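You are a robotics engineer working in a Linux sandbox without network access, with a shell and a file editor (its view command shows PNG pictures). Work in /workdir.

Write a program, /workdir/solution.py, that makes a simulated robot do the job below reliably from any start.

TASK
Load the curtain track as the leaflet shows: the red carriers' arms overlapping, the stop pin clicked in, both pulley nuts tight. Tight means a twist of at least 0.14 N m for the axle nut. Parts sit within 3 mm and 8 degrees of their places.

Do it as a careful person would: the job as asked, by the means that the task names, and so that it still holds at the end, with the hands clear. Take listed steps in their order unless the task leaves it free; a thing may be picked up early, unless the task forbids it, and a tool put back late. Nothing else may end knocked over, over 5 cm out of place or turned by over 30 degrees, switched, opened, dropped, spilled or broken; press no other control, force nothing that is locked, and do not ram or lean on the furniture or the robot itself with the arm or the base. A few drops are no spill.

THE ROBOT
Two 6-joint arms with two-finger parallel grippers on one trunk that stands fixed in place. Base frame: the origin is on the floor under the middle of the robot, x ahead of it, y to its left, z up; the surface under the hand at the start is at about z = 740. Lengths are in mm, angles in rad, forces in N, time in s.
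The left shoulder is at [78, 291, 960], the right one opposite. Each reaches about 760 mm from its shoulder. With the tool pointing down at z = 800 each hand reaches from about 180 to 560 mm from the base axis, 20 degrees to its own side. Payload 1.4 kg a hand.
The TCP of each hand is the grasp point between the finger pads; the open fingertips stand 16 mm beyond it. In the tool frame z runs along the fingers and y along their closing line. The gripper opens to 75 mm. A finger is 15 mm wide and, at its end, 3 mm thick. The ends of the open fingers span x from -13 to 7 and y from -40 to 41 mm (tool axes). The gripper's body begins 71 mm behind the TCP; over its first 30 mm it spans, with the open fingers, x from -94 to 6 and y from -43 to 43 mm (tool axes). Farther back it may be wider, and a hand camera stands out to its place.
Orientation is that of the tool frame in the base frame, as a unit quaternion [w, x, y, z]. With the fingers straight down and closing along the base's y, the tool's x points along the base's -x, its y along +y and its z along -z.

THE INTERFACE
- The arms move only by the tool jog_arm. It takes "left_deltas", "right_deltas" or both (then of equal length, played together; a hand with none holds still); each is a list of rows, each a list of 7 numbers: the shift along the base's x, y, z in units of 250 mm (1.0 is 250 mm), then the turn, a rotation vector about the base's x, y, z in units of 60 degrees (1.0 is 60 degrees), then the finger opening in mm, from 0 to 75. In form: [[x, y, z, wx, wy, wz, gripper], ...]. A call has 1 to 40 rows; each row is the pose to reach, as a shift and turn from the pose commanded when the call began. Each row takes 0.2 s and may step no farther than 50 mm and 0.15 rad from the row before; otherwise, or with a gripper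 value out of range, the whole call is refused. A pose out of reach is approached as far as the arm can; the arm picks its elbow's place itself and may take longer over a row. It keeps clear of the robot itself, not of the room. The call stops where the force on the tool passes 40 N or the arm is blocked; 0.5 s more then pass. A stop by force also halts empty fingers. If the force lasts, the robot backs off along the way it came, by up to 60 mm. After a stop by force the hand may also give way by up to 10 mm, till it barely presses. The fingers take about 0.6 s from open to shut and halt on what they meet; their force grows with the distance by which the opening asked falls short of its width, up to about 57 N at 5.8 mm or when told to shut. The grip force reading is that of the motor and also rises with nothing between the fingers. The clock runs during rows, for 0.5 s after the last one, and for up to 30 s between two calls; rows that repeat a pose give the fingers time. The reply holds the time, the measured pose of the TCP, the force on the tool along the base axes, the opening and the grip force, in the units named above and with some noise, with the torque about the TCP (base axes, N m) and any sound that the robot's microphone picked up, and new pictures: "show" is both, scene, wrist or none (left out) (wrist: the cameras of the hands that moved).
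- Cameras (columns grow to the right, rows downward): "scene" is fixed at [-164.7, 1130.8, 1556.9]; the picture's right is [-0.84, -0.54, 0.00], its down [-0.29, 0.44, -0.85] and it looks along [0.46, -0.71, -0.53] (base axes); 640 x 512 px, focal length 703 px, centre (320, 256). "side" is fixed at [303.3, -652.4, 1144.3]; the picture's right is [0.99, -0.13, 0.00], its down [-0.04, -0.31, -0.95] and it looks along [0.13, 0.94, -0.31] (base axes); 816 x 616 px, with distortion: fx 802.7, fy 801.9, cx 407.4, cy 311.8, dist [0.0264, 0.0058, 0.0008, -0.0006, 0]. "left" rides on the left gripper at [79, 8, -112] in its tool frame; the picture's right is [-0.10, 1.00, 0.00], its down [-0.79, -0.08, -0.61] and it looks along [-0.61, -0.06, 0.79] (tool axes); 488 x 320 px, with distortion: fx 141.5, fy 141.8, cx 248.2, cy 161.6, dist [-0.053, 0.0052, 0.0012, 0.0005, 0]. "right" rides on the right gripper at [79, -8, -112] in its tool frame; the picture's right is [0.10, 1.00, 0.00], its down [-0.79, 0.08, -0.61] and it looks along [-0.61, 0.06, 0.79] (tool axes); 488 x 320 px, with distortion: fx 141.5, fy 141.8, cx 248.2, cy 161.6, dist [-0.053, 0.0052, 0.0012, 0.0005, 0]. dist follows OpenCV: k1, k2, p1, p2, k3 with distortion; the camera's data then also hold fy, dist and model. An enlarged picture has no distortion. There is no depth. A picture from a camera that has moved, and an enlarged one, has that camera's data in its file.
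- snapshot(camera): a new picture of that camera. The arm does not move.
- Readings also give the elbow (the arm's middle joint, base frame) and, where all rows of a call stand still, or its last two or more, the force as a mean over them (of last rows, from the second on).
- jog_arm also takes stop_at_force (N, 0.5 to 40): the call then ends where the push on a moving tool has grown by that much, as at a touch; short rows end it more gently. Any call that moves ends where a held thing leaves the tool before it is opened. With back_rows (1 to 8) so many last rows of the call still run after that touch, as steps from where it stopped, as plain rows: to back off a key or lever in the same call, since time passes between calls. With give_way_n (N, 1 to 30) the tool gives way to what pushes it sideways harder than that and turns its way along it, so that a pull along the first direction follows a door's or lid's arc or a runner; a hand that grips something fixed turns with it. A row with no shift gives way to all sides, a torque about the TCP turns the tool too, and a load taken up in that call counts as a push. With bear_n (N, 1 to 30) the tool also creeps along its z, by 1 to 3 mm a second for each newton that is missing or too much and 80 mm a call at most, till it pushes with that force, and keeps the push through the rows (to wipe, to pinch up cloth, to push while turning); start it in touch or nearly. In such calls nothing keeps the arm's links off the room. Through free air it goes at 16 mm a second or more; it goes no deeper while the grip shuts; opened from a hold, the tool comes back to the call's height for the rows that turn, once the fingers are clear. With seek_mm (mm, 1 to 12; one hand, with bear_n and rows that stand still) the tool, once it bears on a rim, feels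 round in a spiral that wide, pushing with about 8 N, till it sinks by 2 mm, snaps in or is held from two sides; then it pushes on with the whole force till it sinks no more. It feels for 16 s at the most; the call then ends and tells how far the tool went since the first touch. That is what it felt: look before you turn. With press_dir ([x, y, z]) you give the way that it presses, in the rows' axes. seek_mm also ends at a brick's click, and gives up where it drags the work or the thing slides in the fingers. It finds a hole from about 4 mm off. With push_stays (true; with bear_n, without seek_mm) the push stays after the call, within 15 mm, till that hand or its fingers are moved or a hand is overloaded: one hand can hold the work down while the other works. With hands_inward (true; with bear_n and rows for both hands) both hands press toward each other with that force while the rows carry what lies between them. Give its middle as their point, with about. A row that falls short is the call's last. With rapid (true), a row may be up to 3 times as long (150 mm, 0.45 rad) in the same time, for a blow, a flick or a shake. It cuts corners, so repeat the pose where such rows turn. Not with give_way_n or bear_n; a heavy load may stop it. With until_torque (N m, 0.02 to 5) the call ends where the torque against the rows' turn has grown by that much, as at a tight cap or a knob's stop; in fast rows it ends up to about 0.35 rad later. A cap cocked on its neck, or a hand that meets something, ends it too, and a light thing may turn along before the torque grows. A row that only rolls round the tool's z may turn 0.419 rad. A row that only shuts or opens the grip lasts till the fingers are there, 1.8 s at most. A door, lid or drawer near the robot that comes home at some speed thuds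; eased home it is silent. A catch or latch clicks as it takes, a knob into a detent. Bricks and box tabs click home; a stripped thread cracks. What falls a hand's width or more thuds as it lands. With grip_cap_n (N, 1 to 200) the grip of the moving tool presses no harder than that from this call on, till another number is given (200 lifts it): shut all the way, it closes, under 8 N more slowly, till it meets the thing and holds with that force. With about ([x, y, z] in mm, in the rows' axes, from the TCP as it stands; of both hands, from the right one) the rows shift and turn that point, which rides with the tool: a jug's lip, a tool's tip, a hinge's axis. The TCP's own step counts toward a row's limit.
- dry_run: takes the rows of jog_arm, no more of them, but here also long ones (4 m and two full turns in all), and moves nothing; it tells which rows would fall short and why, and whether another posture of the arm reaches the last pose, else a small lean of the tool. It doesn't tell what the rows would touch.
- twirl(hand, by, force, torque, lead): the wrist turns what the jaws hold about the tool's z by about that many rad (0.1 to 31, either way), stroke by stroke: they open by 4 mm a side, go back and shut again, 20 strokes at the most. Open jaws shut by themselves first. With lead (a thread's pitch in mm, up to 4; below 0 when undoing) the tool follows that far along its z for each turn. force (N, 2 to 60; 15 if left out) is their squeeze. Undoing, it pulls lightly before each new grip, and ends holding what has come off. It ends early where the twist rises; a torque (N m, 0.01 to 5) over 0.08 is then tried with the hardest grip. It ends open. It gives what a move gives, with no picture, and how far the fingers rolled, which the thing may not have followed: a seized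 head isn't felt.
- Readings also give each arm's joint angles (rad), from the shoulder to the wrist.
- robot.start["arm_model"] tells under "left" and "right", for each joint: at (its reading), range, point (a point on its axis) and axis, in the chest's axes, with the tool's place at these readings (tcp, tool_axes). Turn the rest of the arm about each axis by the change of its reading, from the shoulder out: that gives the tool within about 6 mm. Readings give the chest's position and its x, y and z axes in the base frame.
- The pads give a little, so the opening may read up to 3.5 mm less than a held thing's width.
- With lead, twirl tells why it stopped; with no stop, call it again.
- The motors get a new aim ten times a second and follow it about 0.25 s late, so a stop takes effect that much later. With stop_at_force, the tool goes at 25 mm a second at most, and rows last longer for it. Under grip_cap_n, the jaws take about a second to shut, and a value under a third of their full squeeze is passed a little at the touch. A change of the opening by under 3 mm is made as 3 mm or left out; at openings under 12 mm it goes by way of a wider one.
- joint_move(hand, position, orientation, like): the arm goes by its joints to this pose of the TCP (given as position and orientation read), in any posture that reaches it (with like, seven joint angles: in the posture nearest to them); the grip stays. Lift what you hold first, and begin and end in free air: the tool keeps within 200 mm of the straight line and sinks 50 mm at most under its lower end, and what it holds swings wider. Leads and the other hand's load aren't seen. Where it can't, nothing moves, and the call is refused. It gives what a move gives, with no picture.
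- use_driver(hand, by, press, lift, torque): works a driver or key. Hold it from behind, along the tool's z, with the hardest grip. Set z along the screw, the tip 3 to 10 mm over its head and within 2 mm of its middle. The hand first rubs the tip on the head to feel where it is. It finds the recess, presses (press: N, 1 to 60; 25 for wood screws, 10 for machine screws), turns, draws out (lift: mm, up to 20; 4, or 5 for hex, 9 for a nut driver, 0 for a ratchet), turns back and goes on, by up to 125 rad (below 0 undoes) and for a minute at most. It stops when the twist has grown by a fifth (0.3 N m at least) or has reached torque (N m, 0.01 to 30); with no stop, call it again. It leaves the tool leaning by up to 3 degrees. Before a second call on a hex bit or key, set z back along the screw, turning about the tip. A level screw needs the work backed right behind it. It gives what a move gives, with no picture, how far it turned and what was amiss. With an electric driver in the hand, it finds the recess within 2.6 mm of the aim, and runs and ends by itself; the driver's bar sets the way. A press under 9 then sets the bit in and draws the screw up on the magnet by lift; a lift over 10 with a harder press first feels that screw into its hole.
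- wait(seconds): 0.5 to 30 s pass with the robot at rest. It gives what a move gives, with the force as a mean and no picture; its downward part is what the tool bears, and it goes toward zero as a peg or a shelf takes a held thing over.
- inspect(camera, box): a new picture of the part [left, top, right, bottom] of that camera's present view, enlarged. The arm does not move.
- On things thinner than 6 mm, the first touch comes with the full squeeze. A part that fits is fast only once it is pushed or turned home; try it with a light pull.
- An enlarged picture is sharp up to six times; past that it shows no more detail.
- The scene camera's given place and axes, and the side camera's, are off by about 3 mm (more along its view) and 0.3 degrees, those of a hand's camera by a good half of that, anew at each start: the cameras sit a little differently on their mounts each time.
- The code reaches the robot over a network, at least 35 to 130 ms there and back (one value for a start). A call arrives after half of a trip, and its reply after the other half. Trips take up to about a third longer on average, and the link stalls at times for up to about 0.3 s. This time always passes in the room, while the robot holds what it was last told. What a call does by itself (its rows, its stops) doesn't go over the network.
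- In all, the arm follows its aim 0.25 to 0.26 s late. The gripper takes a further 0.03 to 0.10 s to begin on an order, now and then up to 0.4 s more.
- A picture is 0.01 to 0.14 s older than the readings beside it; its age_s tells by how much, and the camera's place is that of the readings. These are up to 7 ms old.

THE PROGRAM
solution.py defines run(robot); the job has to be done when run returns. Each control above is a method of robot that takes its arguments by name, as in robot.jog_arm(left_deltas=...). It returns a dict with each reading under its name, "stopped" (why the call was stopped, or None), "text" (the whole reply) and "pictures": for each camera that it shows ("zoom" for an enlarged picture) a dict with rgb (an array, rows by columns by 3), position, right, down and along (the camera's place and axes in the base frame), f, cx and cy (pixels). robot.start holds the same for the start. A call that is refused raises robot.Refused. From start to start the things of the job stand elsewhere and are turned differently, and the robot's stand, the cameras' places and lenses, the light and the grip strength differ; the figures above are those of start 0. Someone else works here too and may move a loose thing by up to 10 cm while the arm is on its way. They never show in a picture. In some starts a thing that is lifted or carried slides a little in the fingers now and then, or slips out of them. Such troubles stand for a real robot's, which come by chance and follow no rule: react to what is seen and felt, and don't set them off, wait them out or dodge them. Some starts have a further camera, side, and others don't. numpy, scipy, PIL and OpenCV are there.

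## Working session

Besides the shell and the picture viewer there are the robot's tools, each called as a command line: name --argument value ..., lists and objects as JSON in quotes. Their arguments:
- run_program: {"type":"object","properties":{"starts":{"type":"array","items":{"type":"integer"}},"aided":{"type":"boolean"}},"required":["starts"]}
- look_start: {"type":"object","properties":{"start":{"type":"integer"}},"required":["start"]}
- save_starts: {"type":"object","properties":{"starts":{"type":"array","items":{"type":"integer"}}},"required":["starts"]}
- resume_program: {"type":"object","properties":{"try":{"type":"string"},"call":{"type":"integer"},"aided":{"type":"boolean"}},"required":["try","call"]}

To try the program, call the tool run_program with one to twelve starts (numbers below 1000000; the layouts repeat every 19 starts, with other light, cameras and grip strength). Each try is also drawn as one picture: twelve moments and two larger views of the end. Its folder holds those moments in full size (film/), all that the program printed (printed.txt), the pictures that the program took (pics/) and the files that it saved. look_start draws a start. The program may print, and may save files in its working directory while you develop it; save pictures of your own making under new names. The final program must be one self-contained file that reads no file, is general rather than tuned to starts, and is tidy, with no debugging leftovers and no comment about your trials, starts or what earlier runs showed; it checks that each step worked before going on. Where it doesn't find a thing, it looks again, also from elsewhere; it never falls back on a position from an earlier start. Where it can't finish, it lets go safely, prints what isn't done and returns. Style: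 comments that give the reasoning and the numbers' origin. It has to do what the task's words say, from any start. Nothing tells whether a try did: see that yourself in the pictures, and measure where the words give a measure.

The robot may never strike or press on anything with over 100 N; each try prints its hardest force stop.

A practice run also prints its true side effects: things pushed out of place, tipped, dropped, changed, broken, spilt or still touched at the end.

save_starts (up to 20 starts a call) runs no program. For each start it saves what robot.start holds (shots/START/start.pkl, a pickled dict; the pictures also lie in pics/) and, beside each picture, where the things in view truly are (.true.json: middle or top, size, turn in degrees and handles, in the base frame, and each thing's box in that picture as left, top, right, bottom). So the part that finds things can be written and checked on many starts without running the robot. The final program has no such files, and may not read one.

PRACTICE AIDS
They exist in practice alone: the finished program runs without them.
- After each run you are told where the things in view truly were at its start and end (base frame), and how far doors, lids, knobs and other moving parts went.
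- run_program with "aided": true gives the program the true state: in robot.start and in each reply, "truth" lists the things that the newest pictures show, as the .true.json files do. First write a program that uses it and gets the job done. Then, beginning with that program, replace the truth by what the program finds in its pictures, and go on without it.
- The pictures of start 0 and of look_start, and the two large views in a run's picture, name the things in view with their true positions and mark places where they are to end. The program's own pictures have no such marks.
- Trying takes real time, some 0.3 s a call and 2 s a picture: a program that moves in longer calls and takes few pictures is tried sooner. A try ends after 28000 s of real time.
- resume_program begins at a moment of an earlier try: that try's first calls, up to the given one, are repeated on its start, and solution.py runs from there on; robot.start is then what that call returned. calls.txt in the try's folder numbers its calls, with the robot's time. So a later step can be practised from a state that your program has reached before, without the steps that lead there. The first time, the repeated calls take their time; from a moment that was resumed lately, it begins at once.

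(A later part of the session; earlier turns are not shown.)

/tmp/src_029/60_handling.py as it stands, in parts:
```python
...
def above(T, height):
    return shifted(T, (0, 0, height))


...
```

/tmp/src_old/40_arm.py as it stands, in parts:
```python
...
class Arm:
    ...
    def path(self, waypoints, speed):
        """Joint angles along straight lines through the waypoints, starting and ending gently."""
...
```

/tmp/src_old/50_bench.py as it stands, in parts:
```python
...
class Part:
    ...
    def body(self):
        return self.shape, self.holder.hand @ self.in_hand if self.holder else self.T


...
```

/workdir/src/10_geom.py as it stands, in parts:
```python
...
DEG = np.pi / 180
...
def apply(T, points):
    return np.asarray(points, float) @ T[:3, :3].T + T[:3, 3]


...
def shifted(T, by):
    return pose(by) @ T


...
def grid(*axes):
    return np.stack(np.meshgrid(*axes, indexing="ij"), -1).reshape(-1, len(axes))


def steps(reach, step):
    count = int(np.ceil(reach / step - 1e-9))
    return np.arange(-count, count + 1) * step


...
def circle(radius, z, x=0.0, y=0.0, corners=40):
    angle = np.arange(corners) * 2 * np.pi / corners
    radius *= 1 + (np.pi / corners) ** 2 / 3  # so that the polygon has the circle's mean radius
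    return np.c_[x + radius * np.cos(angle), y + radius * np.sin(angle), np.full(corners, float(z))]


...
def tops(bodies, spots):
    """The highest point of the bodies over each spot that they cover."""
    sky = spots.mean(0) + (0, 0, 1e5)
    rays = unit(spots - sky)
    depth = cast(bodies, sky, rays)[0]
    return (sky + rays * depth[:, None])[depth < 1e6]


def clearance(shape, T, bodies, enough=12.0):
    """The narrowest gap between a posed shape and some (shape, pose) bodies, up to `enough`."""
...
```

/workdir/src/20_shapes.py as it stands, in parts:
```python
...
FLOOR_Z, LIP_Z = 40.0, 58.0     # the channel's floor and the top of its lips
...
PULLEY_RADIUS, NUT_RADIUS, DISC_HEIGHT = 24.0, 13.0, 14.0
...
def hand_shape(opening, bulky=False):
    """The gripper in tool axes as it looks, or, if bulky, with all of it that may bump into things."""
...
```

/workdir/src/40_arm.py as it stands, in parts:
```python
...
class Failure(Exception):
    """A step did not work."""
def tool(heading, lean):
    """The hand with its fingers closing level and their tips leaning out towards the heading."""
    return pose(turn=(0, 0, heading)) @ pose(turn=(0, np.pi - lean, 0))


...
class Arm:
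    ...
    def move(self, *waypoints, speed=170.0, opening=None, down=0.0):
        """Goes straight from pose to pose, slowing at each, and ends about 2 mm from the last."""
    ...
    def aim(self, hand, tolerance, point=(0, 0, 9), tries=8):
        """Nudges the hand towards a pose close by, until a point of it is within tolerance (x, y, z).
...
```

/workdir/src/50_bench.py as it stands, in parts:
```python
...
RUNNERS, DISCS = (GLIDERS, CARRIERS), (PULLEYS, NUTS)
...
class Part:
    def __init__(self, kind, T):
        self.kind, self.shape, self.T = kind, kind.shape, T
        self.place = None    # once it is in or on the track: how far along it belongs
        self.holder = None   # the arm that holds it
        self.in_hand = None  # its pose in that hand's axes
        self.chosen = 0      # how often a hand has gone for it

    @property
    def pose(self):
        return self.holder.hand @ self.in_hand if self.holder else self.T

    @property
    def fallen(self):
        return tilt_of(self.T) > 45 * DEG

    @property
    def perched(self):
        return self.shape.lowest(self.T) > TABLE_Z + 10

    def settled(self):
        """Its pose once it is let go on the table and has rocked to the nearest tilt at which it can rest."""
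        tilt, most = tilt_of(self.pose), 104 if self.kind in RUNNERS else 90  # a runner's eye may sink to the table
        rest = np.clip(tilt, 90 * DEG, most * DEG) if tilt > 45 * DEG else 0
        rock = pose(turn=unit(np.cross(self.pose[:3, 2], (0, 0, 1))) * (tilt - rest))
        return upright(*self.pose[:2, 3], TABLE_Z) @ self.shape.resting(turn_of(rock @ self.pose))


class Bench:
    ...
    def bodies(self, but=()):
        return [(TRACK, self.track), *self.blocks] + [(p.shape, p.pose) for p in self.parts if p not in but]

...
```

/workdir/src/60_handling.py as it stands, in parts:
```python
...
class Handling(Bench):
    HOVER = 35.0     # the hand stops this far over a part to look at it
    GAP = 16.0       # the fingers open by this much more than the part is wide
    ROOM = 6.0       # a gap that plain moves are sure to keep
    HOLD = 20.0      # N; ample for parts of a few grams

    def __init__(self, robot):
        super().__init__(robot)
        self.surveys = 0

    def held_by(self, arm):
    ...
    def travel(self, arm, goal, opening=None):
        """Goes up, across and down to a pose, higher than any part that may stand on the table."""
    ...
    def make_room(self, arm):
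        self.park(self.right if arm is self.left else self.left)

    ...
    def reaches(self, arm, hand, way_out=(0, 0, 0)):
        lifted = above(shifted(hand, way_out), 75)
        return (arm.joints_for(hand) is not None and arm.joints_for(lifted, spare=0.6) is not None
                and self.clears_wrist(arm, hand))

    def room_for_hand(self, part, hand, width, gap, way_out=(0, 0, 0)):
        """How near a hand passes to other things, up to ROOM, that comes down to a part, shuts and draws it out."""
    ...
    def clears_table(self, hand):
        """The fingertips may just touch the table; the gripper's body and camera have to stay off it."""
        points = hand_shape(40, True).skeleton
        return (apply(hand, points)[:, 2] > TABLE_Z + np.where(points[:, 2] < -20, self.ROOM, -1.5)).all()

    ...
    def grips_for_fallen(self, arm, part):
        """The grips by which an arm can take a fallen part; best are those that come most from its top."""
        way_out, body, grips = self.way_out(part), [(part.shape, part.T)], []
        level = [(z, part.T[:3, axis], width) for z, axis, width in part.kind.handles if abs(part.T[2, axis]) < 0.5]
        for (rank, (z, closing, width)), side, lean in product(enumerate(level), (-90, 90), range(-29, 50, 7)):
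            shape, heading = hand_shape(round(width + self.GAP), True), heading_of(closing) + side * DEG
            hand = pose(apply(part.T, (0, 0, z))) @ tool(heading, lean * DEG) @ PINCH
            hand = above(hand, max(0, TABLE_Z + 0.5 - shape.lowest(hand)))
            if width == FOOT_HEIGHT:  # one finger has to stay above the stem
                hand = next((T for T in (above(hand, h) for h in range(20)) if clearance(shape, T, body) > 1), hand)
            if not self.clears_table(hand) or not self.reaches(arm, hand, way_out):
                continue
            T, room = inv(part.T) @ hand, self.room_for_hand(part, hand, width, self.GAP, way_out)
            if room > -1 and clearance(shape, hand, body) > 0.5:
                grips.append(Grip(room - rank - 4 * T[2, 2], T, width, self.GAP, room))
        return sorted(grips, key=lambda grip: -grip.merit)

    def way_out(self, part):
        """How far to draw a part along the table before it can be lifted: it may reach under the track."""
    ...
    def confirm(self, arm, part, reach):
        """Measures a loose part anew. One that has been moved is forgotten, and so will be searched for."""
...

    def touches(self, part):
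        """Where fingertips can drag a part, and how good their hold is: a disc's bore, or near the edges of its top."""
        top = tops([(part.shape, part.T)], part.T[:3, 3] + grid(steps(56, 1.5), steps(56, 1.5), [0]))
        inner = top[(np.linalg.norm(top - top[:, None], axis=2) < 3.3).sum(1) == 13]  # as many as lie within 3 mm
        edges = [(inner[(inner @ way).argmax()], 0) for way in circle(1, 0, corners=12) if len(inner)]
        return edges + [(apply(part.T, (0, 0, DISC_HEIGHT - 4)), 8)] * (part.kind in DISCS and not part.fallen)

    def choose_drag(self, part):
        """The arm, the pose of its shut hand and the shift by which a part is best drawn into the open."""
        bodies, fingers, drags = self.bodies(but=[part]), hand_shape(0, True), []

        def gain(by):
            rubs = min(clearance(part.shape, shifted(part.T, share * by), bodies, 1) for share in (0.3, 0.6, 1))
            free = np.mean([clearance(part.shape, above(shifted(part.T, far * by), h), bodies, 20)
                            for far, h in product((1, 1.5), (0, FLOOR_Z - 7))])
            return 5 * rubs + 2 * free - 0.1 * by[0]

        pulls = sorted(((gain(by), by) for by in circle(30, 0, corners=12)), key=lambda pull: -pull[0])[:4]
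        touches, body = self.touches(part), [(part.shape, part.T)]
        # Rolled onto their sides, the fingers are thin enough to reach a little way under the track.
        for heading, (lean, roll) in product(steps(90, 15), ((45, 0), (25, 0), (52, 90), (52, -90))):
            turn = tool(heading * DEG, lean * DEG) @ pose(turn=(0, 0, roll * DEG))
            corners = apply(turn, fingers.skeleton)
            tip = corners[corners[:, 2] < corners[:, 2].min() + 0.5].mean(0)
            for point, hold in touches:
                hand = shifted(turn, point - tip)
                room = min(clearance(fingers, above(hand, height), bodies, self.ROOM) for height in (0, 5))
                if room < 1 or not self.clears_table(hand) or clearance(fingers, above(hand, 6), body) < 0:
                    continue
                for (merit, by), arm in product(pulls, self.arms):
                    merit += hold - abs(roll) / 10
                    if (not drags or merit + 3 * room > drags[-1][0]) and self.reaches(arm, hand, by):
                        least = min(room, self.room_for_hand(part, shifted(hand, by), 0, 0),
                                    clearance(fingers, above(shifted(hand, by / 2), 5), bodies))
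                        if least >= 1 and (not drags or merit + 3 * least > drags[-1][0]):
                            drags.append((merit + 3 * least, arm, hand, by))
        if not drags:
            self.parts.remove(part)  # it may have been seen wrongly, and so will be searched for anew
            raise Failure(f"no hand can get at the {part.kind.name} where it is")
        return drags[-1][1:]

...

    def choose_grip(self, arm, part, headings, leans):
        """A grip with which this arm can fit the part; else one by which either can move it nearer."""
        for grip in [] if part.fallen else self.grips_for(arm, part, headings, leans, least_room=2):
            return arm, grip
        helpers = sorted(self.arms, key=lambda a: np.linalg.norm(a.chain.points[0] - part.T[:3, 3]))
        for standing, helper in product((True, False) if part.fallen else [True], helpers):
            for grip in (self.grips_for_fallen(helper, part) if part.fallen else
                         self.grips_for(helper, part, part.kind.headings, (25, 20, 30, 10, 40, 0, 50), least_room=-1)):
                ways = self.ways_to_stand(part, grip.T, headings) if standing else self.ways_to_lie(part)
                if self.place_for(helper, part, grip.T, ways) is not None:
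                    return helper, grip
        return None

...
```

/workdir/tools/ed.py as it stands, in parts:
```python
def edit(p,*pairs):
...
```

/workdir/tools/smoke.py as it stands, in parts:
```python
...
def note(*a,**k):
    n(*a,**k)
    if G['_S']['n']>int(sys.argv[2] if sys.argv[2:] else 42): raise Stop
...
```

```bash
cd /workdir && cat /tmp/f5.py; cat tools/fake.py; cat tools/ed.py; cat build.py; cat tools/harness.py; cat /tmp/r2.py
```

```text
import sys;sys.path.insert(0,'/tmp')
from f4 import *
for xy in [(13,339),(40,369.5),(28,356),(42,352),(-19,315),(22,370),(3,364),(22,327),(-16,341),(59,369),(0,345),(43,360),(50,335),(5,318)][int(sys.argv[1])::2]:
    r,b,p=setup(7,1);p.T=b.on_track(*xy,0);b.choose_part=lambda *a:p;t=time.time();o=io.StringIO()
    dev.note=lambda *a,**k:print(a[1],*[x.round().astype(int) for x in a[2:]]) if a[0]=='DRAG' else 0
    with contextlib.redirect_stdout(o):
        try: b.fetch(b.left,p.kind,ANY_HEADING,[38])
        except Failure as e: print(' FAIL',e)
    print(xy,' '.join(o.getvalue().split())[:190],min([x[1] for x in r.worst]+[9]),'%.0fs'%(time.time()-t),flush=True)
"""a kinematic stand-in for the robot with perfect sight: catches slips of the pen, reach and planning trouble
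fake.py layout [seed]  (seed scatters the parts by up to 10 cm)"""
import sys;sys.path.insert(0,'/workdir/tools')
import dev,time,traceback
from dev import *
Rot=Rotation
class F:
    class Refused(Exception): pass
    def __init__(s,n):
        s.start=pickle.load(open(f'/workdir/shots/{n}/start.pkl','rb'));s.A={h:Arm(s,h) for h in('left','right')};s.r=dict(s.start,pictures={},text='click',stopped=None);s.t=0;s.n=0;s.worst=[]
    def joint_move(s,**k): return dict(s.r)
    def wait(s,**k): return dict(s.r)
    def jog_arm(s,**k):
        s.n+=1
        for h,a in s.A.items():
            rows=k.get(h+'_deltas')
            if rows is None: continue
            P=a.command;s.t+=.6+.2*len(rows);b=s.job;held=b.held_by(getattr(b,h))
            for r in rows:
                T=pose(turn=np.array(r[3:6])*np.pi/3)@a.command;T[:3,3]=a.command[:3,3]+250*np.array(r[:3])
                assert np.linalg.norm(T[:3,3]-P[:3,3])<50 and np.linalg.norm(turn_of(inv(P)@T))<.15,(T[:3,3]-P[:3,3],turn_of(inv(P)@T));P=T
                a.q,ok=a.chain.solve(T,a.q);assert ok
                op=r[6]
                near=[p for p in b.parts if np.linalg.norm(apply(T@p.in_hand if p.holder else p.T,(0,0,p.kind.grip_z))-apply(T,(1,0,9)))<10]
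                g=getattr(s,'taking',None)
                if g and (g[0].holder or np.linalg.norm((g[0].T@g[1].T-T)[:3,3])<8): near=[g[0]];op=max(op,g[1].width-.8)
                elif near: op=max(op,near[0].kind.width-.8)
                if CHECK:
                    c=clearance(hand_shape(round(op),True),T,b.bodies(but=near),4)
                    if held and held.place is None: c=min(c,clearance(held.shape,T@held.in_hand,b.bodies(but=[held])[1:],4))
                    if c<2: s.worst.append((s.what,round(float(c),1)))
            a.command=T;x=Rot.from_matrix(T[:3,:3]).as_quat()
            s.r.update({h+'_position':T[:3,3].tolist(),h+'_orientation':[x[3],*x[:3]],h+'_joint angles':np.insert(a.q,2,0).tolist(),h+'_opening':op,h+'_wrist_torque':[0,0,.4]})
        return dict(s.r)
    def snapshot(s,camera): return dict(text='',pictures={camera:s.start['pictures'][camera]})
    def inspect(s,camera,box): return dict(text='',pictures={'zoom':s.start['pictures'][camera]})
CHECK=os.environ.get('CHECK')
Arm.FRICTION=Arm.FRICTION*0;Arm.bearing=lambda s,q,d:0*q
for n in('sight_track','sight_part','measure_mount'): setattr(Bench,n,lambda *a,**k:True)
Bench.look=lambda s,p:s.place_of(p)
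def _sp(s,arm,p,d,r):
    if p.kind is NUTS and p.place: p.T=above(p.T,-1)
    if p.kind is PINS and p.place: p.T=s.on_track(0,PIN_HOLE_Y,PIN_HOME_Z)
    return True
Bench.sight_part=_sp
Bench.find_track=lambda *a:True
Handling.survey=lambda s,*a:None
_po=Handling.set_down
def po(s,part,*a): print('   pass_on',part.kind.name,part.T[:2,3],round(yaw_of(part.T)/DEG),end=' ');_po(s,part,*a);print('->',part.T[:2,3])
Handling.set_down=po
_tk=Handling.take
def tk(s,part,arm,g): s.robot.taking=(part,g);_tk(s,part,arm,g)
Handling.take=tk
_dr=Handling.drag
def dr(s,part): print('   drag',part.T[:2,3],end=' ');_dr(s,part);print('->',part.T[:2,3])
Handling.drag=dr
def go(n,change=None):
    r=F(n);b=r.job=Assembly(r);b0=bench(n);b.track,b.parts=b0.track,b0.parts;t=time.time()
    if change: change(b)
    todo=b.plan();r.what=''
    while todo:
        r.what=todo[0][0]
        if not b.attempt(*todo[0]): break
        todo.pop(0)
    for a in b.arms: b.leave(a)
    print(n,'left:',[x[0] for x in todo[:1]],'sim %.0f calls %d cpu %.0f'%(r.t,r.n,time.time()-t),{k:min(v for a,v in r.worst if a==k) for k,_ in r.worst},flush=True)
if __name__=='__main__':
    for n in (map(int,sys.argv[1:]) if sys.argv[1:] else range(19)): go(n)
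def edit(p,*pairs):
    p='/workdir/'+p;s=open(p).read()
    for x in pairs:
        if len(x)==2:
            assert x[0] in s,(p,x[0]);s=s.replace(*x)
        else:
            a=s.index(x[0]);b=s.index(x[1],a) if x[1] else len(s);s=s[:a]+x[2]+s[b:]
    open(p,'w').write(s)
"""build.py [final] [alternative 90_run file]"""
import glob,sys
final='final' in sys.argv;alt=[a for a in sys.argv[1:] if a.endswith('.py')]
fs=sorted(glob.glob('/workdir/src/[0-9]*.py'))+alt
s=''.join(open(f).read() for f in fs)
if final: s=''.join(l for l in s.splitlines(True) if not l.rstrip().endswith('# DEV'))
else: s+=open('/workdir/tools/harness.py').read()
compile(s,'solution.py','exec');open('/workdir/solution.py','w').write(s)


# ---- development harness ----
import os, pickle, time, traceback
_S = dict(n=0, t=0.0, log=[], k=0, t0=time.time(), dir='.')
def _fmt(a):
    if isinstance(a, (float, np.floating)): return '%.2f' % a
    if isinstance(a, np.ndarray) and a.ndim == 1: return '[' + ' '.join('%.1f' % x for x in a) + ']'
    return str(a)
def note(*a, fit=None, view=None):
    name = ''
    if fit is not None or view is not None:
        os.makedirs(_S['dir'] + '/fits', exist_ok=True); ims = []
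        for o in getattr(fit, 'outlines', []):
            im = o.view.rgb.astype(np.uint8).copy(); w = o.misses(fit.T, 1)[1]
            for p, ww in zip(o.view.project(apply(fit.T, o.points)), w):
                cv2.circle(im, tuple(int(x) for x in np.round(p * 16)), 8, (255, 0, 255) if ww > .3 else (0, 255, 255), -1, cv2.LINE_AA, 4)
            ims.append(im)
        if view is not None: ims.append(view.rgb.astype(np.uint8))
        if ims:
            _S['k'] += 1; name = '#%d' % _S['k']
            h = max(i.shape[0] for i in ims)
            cv2.imwrite('%s/fits/%d.jpg' % (_S['dir'], _S['k']), np.hstack([np.pad(i, ((0, h - i.shape[0]), (0, 0), (0, 0)))[::-1 if i.shape[0] < 400 else 1, ::-1 if i.shape[0] < 400 else 1] for i in ims])[..., ::-1])
    with open(_S['dir'] + '/dev.txt', 'a') as f: print('%d %.0fs' % (_S['n'], _S['t']), *map(_fmt, a), name, file=f)
class _Robot:
    def __init__(s, r): s.__dict__.update(r=r, start=r.start, Refused=r.Refused)
    def __getattr__(s, n):
        if n.startswith('__'): raise AttributeError(n)
        def call(**k):
            _freeze(); _S['n'] += 1
            try: r = getattr(s.r, n)(**k)
            except s.Refused as e:
                _S['log'].append((n, k, str(e))); note('REFUSED', n, e); raise
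            _S['t'] = r.get('time', _S['t']); _S['last'] = r
            _S['log'].append((n, k, {**r, 'pictures': {c: {**p, 'rgb': None} for c, p in r.get('pictures', {}).items()}}))
            extra = [l for l in r['text'].splitlines() if not l.startswith(('time', 'left_', 'right_', 'chest', 'left joints', 'right joints'))]
            if n in ('jog_arm', 'joint_move') and extra and k.get('show') is None: note('TEXT', ' | '.join(extra)[:400])
            return r
        return call
_SHAPES = {k: v for k, v in globals().items() if isinstance(v, (Shape, Kind))}
import io
def _freeze():
    class P(pickle.Pickler):
        def persistent_id(s, o):
            if isinstance(o, _Robot): return 'robot'
            if isinstance(o, type) and globals().get(o.__name__) is o and o.__module__ == Shape.__module__: return o.__name__
            if isinstance(o, (Shape, Kind)): return next(k for k, v in _SHAPES.items() if v is o)
            if isinstance(o, np.ndarray) and o.size > 20000: return 'DEG'
    if 'job' in _S:
        f = io.BytesIO(); P(f).dump(_S['job']); _S.setdefault('states', {})[_S['n']] = f.getvalue()
def restore(run, n, robot):
    class U(pickle.Unpickler):
        def persistent_load(s, k): return robot if k == 'robot' else globals()[k]
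    _S['job'] = U(io.BytesIO(pickle.load(open('/workdir/runs/%s/states.pkl' % run, 'rb'))[n])).load(); _S['n'] = n
    return _S['job']
_init = Bench.__init__
def _init2(s, *a): _init(s, *a); _S['job'] = s
Bench.__init__ = _init2
_run = run
def run(robot):
    cv2.setNumThreads(1)
    _S['log'].append(('start', {}, robot.start))
    try: _run(_Robot(robot))
    except Exception:
        note(traceback.format_exc()); print(traceback.format_exc()[-200:])
    finally:
        note('END real %.0f cpu %.0f' % (time.time() - _S['t0'], time.process_time()))
        if _S['dir'] == '.': pickle.dump(_S['log'], open('log.pkl', 'wb')); pickle.dump(_S.get('moves'), open('moves.pkl', 'wb')); _freeze(); pickle.dump(_S.get('states'), open('states.pkl', 'wb'))
for _n in ('tighten_nut',):
    if not hasattr(Assembly, _n): setattr(Assembly, _n, None)

def run(robot):
    job = restore("RUN", CALL, robot)
    for p in job.parts: p.shape = p.kind.shape
    STEPS
    for arm in job.arms: job.attempt("x", job.leave, arm)
```

```bash
cd /workdir && cat > /tmp/e1.py <<'EOF'
import sys;sys.path.insert(0,'/workdir/tools')
from ed import edit
edit('src/60_handling.py',
("    def touches(self, part):","    def choose_grip(",'''    def touches(self, part):
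        """Where fingertips can drag a part, and the merit of that hold: near the edges of its top, or in its bore."""
        top = tops([(part.shape, part.T)], part.T[:3, 3] + grid(steps(56, 1.5), steps(56, 1.5), [0]))
        inner = top[(np.linalg.norm(top - top[:, None], axis=2) < 3.3).sum(1) == 13]  # all of the grid within 3 mm
        touches = [(inner[(inner @ way).argmax()], 0) for way in circle(1, 0, corners=12) if len(inner)]
        if part.kind in DISCS and not part.fallen:
            touches.append((apply(part.T, (0, 0, DISC_HEIGHT - 4)), 15))
        return touches

    def choose_drag(self, part):
        """The arm, the pose of its shut hand and the shift by which a part is best drawn into the open."""
        bodies, fingers = self.bodies(but=[part]), hand_shape(0, True)

        def gain(by):
            rubs = min(clearance(part.shape, shifted(part.T, share * by), bodies, 1) for share in (0.3, 0.6, 1))
            free = np.mean([clearance(part.shape, above(shifted(part.T, far * by), height), bodies, 20)
                            for far, height in product((1, 1.5), (0, FLOOR_Z - 7))])
            return 5 * rubs + 2 * free - 0.1 * by[0]

        def room(hand):
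            return min(clearance(fingers, above(hand, height), bodies, self.ROOM) for height in (0, self.SKIM))

        pulls = sorted(((gain(by), by) for by in circle(30, 0, corners=12)), key=lambda pull: -pull[0])[:4]
        best, most = None, -np.inf
        for (point, hold), heading, lean in product(self.touches(part), steps(90, 15), (45, 25)):
            turn = tool(heading * DEG, lean * DEG)
            corners = apply(turn, fingers.skeleton)
            hand = shifted(turn, point - corners[corners[:, 2] < corners[:, 2].min() + 0.5].mean(0))
            there = room(hand)
            if there < 1 or not self.clears_table(hand) or clearance(fingers, above(hand, 6), [part.body]) < 0:
                continue
            for (merit, by), arm in product(pulls, self.arms):
                if merit + hold + 3 * there > most and self.reaches(arm, hand, by):
                    least = min(there, room(shifted(hand, by / 2)), self.room_for_hand(part, shifted(hand, by), 0, 0))
                    if least >= 1 and merit + hold + 3 * least > most:
                        best, most = (arm, hand, by), merit + hold + 3 * least
        if not best:
            self.parts.remove(part)  # it may have been seen wrongly, and so will be searched for anew
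            raise Failure(f"no hand can get at the {part.kind.name} where it is")
        return best

    def drag(self, part):
        """Draws a part that cannot be gripped where it is along the table, with the fingertips pressed on it."""
        arm, hand, by = self.choose_drag(part)
        note("DRAG", arm.side, hand[:3, 3] - part.T[:3, 3], hand[:3, 2] * 10, by)  # DEV
        self.make_room(arm)
        self.travel(arm, above(shifted(hand, by), 20), opening=0)
        believed = part.T
        self.confirm(arm, part, reach=14)
        hand = shifted(hand, (part.T - believed)[:3, 3])
        over = above(hand, self.SKIM)
        arm.move(shifted(over, by), over, speed=20)
        arm.aim(over, (1.2, 1.2, 2))
        arm.move(hand, speed=20, down=2)
        arm.move(shifted(hand, by), speed=20, down=3)
        part.T = shifted(part.T, (arm.hand - hand)[:3, 3] * (0.8, 0.8, 0))  # the tips may slip a little
        arm.move(above(arm.hand, self.HOVER), speed=60)
        arm.fingers(part.kind.width + self.GAP)
        self.confirm(arm, part, reach=25)

'''),
("    GAP = 16.0 ","    SKIM = 7.0       # and passes this far over the place where it will touch one\n    GAP = 16.0 "),
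("way_out, body, grips = self.way_out(part), [(part.shape, part.T)], []","way_out, body, grips = self.way_out(part), [part.body], []"),
("tops([(part.shape, part.T)],","tops([part.body],"))
edit('src/50_bench.py',
("    @property\n    def fallen(self):","    @property\n    def body(self):\n        return self.shape, self.pose\n\n    @property\n    def fallen(self):"),
("[(p.shape, p.pose) for p in self.parts if p not in but]","[part.body for part in self.parts if part not in but]"))
EOF
python /tmp/e1.py && python build.py && export OMP_NUM_THREADS=1 && (python /tmp/f5.py 0 > /tmp/o0 2>&1 & python /tmp/f5.py 1 > /tmp/o1 2>&1; wait; cat /tmp/o0 /tmp/o1)
```

```text
(13, 339) drag [590. 384.5] FAIL no hand can get at the pulley where it is 9 13s
(28, 356) drag [605. 401.5] left [-4 25 29] [ 5 -5 -7] [15 27 0] -> [617.27 422.76] drag [617.27 422.76] left [ 0 0 26] [ 4 1 -9] [ 0 31 0] -> [617.26 447.31] -4.7 27s
(-19, 315) drag [558. 360.5] left [-15 22 29] [ 2 -7 -7] [-27 15 0] -> [536.74 372.77] 0.0 25s
(3, 364) drag [580. 409.5] left [ 9 19 29] [ 6 -4 -7] [ 0 31 0] -> [579.99 434.05] 0.0 15s
(-16, 341) pass_on pulley [561. 386.5] 0 -> [497. 410.5] 0.4 17s
(0, 345) pass_on pulley [577. 390.5] 0 -> [497. 385.5] -0.9 18s
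(50, 335) drag [627. 380.5] FAIL no hand can get at the pulley where it is 9 13s
(40, 369.5) drag [617. 415.] left [ 0 0 26] [ 4 1 -9] [ 0 31 0] -> [616.99 439.55] pass_on pulley [616.99 439.55] 0 -> [496.98 435.49] -4.5 22s
(42, 352) drag [619. 397.5] left [ 0 21 30] [ 4 1 -9] [ 0 31 0] -> [618.99 422.05] drag [618.99 422.05] left [ 0 0 26] [ 4 1 -9] [ 0 31 0] -> [618.98 446.59] -4.6 27s
(22, 370) drag [599. 415.5] left [12 17 29] [ 5 -5 -7] [ 0 31 0] -> [599. 440.05] pass_on pulley [599. 440.05] 0 -> [496.98 435.49] 0.0 20s
(22, 327) drag [599. 372.5] FAIL no hand can get at the pulley where it is 9 12s
(59, 369) drag [636. 414.5] left [-5 24 29] [ 6 -4 -7] [ 0 31 0] -> [635.99 439.04] pass_on pulley [635.99 439.04] 0 -> [496.98 435.49] 0.0 24s
(43, 360) drag [620. 405.5] left [-4 25 29] [ 5 -5 -7] [ 0 31 0] -> [620. 430.05] drag [620. 430.05] left [-4 4 25] [ 5 -5 -7] [-15 27 0] -> [607.72 451.3 ] -3.0 27s
(5, 318) drag [582. 363.5] FAIL no hand can get at the pulley where it is 9 21s
```

```bash
cd /workdir && cat > /tmp/e1.py <<'EOF'
import sys;sys.path.insert(0,'/workdir/tools')
from ed import edit
edit('src/60_handling.py',
("    SKIM = 7.0       # and passes this far over the place where it will touch one\n",""),
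("Where fingertips can drag a part, and the merit of that hold: near the edges of its top, or in its bore.","Where fingertips can drag a part, and how deep they hook in: near the edges of its top, or in its bore."),
("(apply(part.T, (0, 0, DISC_HEIGHT - 4)), 15)","(apply(part.T, (0, 0, DISC_HEIGHT)), 4)"),
("    def choose_drag(self, part):","        def gain(by):",'''    def choose_drag(self, part):
        """How a part is best drawn into the open: the arm, its shut hand over and on the part, and the shift."""
        bodies, fingers = self.bodies(but=[part]), hand_shape(0, True)

'''),
("        def room(hand):","        if not best:",'''        def room(*hands):
            return min(clearance(fingers, hand, bodies, self.ROOM) for hand in hands)

        pulls = sorted(((gain(by), by) for by in circle(30, 0, corners=12)), key=lambda pull: -pull[0])[:4]
        best, most = None, -np.inf
        for (point, depth), heading, lean in product(self.touches(part), steps(90, 15), (45, 25)):
            turn = tool(heading * DEG, lean * DEG)
            corners = apply(turn, fingers.skeleton)
            touching = shifted(turn, point - corners[corners[:, 2] < corners[:, 2].min() + 0.5].mean(0))
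            over, on = above(touching, 5), above(touching, -depth)
            there = room(over, on)
            if there < 1 or not self.clears_table(on) or clearance(fingers, over, [part.body]) < 0:
                continue
            for (merit, by), arm in product(pulls, self.arms):
                merit += 4 * depth
                if merit + 3 * there > most and self.reaches(arm, on, by):
                    least = min(there, room(shifted(over, by / 2)), self.room_for_hand(part, shifted(on, by), 0, 0))
                    if least >= 1 and merit + 3 * least > most:
                        best, most = (arm, over, on, by), merit + 3 * least
'''),
("        arm, hand, by = self.choose_drag(part)","        arm.move(above(arm.hand, self.HOVER), speed=60)\n        arm.fingers(part.kind.width + self.GAP)",'''        arm, over, on, by = self.choose_drag(part)
        note("DRAG", arm.side, on[:3, 3] - part.T[:3, 3], on[:3, 2] * 10, by)  # DEV
        self.make_room(arm)
        self.travel(arm, above(shifted(over, by), 15), opening=0)
        believed = part.T
        self.confirm(arm, part, reach=14)
        over, on = (shifted(T, (part.T - believed)[:3, 3]) for T in (over, on))
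        arm.move(shifted(over, by), over, speed=20)
        arm.aim(over, (1.2, 1.2, 2))
        arm.move(on, speed=20, down=2)
        arm.move(shifted(on, by), speed=20, down=3)
        part.T = shifted(part.T, (arm.hand - on)[:3, 3] * (0.8, 0.8, 0))  # the tips may slip a little
'''))
EOF
python /tmp/e1.py && python build.py && export OMP_NUM_THREADS=1 && (CHECK=1 python tools/fake.py 9 4 0 8 11 17 1 2 3 5 > /tmp/o0 2>&1 & CHECK=1 python tools/fake.py 6 7 10 12 13 14 15 16 18 > /tmp/o1 2>&1; wait; cat /tmp/o0 /tmp/o1 | uniq | cut -c1-220)
```

```text
   pass_on carrier [603.54 203.09] 173 -> [496.99 210.5 ]
9 left: [] sim 575 calls 352 cpu 27 {'runner 6 (a carrier)': 0.0}
   pass_on glider [ 546. -144.] -22 -> [496.99 -14.51]
   drag [617. 415.] -> [616.99 439.55]
   pass_on pulley [616.99 439.55] -4 -> [496.98 435.49]
4 left: [] sim 610 calls 367 cpu 47 {'pulley 2': -4.7}
0 left: [] sim 558 calls 339 cpu 28 {'runner 7 (a glider)': 0.5}
8 left: [] sim 554 calls 338 cpu 22 {}
11 left: [] sim 560 calls 342 cpu 21 {}
17 left: [] sim 551 calls 336 cpu 21 {'stop pin': 1.5}
   pass_on glider [552.  21.] -33 -> [496.99  60.51]
1 left: [] sim 575 calls 352 cpu 25 {'runner 7 (a glider)': -1.0}
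2 left: [] sim 554 calls 338 cpu 25 {}
3 left: [] sim 556 calls 340 cpu 23 {}
5 left: [] sim 555 calls 339 cpu 22 {}
6 left: [] sim 556 calls 339 cpu 22 {}
   pass_on glider [564. -60.] 30 -> [496.99 -14.51]
   pass_on glider [ 466. -156.] 18 -> [471.99 -14.51]
7 left: [] sim 604 calls 362 cpu 26 {}
10 left: [] sim 556 calls 339 cpu 29 {}
   pass_on glider [ 524. -118.] 32 -> [496.99 -14.51]
12 left: [] sim 579 calls 350 cpu 31 {}
   pass_on glider [533. -60.] 29 -> [496.99 -14.51]
13 left: [] sim 584 calls 353 cpu 22 {}
   pass_on glider [ 517. -123.] 11 -> [496.99 -14.51]
14 left: [] sim 573 calls 348 cpu 23 {}
   pass_on glider [ 516. -127.] 13 -> [496.99 -14.51]
15 left: [] sim 579 calls 351 cpu 23 {}
16 left: [] sim 554 calls 337 cpu 20 {}
18 left: [] sim 554 calls 339 cpu 23 {}
```

```bash
cd /workdir && export OMP_NUM_THREADS=1 && python build.py && cat tools/smoke.py && python tools/smoke.py 026_start40 27 | tail -20 | cut -c1-200; cat tools/summ.py
```

```text
"""replays the first calls of a recorded run through solution.py"""
import sys;sys.path.insert(0,'/workdir/tools')
from replay import *
import os,shutil
shutil.rmtree('/tmp/rp',ignore_errors=True);os.makedirs('/tmp/rp')
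G=load('/workdir/solution.py');r=R('/workdir/runs/'+(sys.argv[1] if sys.argv[1:] else '020_start45'))
r.L=[l for l in r.L if l[0]!="joint_move"];G["Arm"].synchronise=lambda s:None
n=G['note']
class Stop(BaseException): pass
def note(*a,**k):
    n(*a,**k)
    if G['_S']['n']>int(sys.argv[2] if sys.argv[2:] else 42): raise Stop
G['note']=note
try: G['run'](r)
except (Stop,Done): pass
os.system('grep -v "  move\\|sight" /tmp/rp/dev.txt | tail -12 | cut -c1-150')
24 46s spot 4 [655.2 301.4 740.2] 179.70 0.00 0.04 2.38 0.38 
24 46s spot 4 [650.6 314.7 739.8] 96.48 0.00 0.11 2.06 0.42 
24 46s spot 4 [439.5 -147.1 739.0] -22.22 0.00 0.03 2.00 0.80 
24 46s spot 7 [380.3 398.1 738.6] 0.09 0.00 0.02 2.69 0.84 
24 46s spot 7 [652.3 304.2 740.5] 1.02 0.00 0.00 2.56 0.33 
24 46s spot 7 [653.7 315.1 739.7] 1.27 0.00 0.01 2.31 0.26 
24 46s spot 7 [649.1 302.6 740.2] 0.47 0.00 0.01 2.00 0.30 
24 46s spot 7 [370.5 474.1 739.3] 4.53 0.00 0.01 1.56 0.79 
24 46s TAKE left glider [501.7 163.1 740.0] -6.26 5.78 16.00 6.00 
27 59s part [-0.4 -0.4 0.2 -0.0 0.1 1.4] 0.84 168 #10
28 61s STEP clearing the left hand 
28 61s END real 18 cpu 18 
"""summ.py 026 -> one block per start"""
import sys,glob,re
for d in sorted(glob.glob('/workdir/runs/%s*'%sys.argv[1])):
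    L=[l.split() for l in open(d+'/dev.txt') if re.match(r'\d+ \d+s',l)]
    print(d.split('/')[-1],' '.join(L[-1][1:]))
    for l in L:
        t=' '.join(l[2:])
        if l[2] in('FAILURE','JAM','DRAG','SET','REFUSED') or l[2]=='TEXT' and 'snap' not in t: print('   ',l[0],t[:130])
        if l[2]=='held':
            v=[float(x) for x in t[t.index('[')+1:t.index(']')].split()]
            if (max(map(abs,v[:3]))>2.5 or max(map(abs,v[3:5]))>5) or float(l[-3])<.5: print('   ',l[0],t)
        if l[2] in('part','sight') and float(l[-3])<.55: print('   ',l[0],t)
    print('    ',' '.join(' '.join(l[2:6]) for l in L if l[2] in('PIN','PULLEY')), 'snap' if any('snap' in l for l in L) else 'NO SNAP')
    last=[(a,b) for a,b in zip([l for l in L if l[2] in('STROKE','STEP')],[l for l in L if l[2] in('STROKE','STEP')][1:]) if a[2]=='STROKE' and b[2]=='STEP']
    print('    ',' | '.join(' '.join(x.replace('.0','') for x in a[3:-1]) for a,b in last))
```

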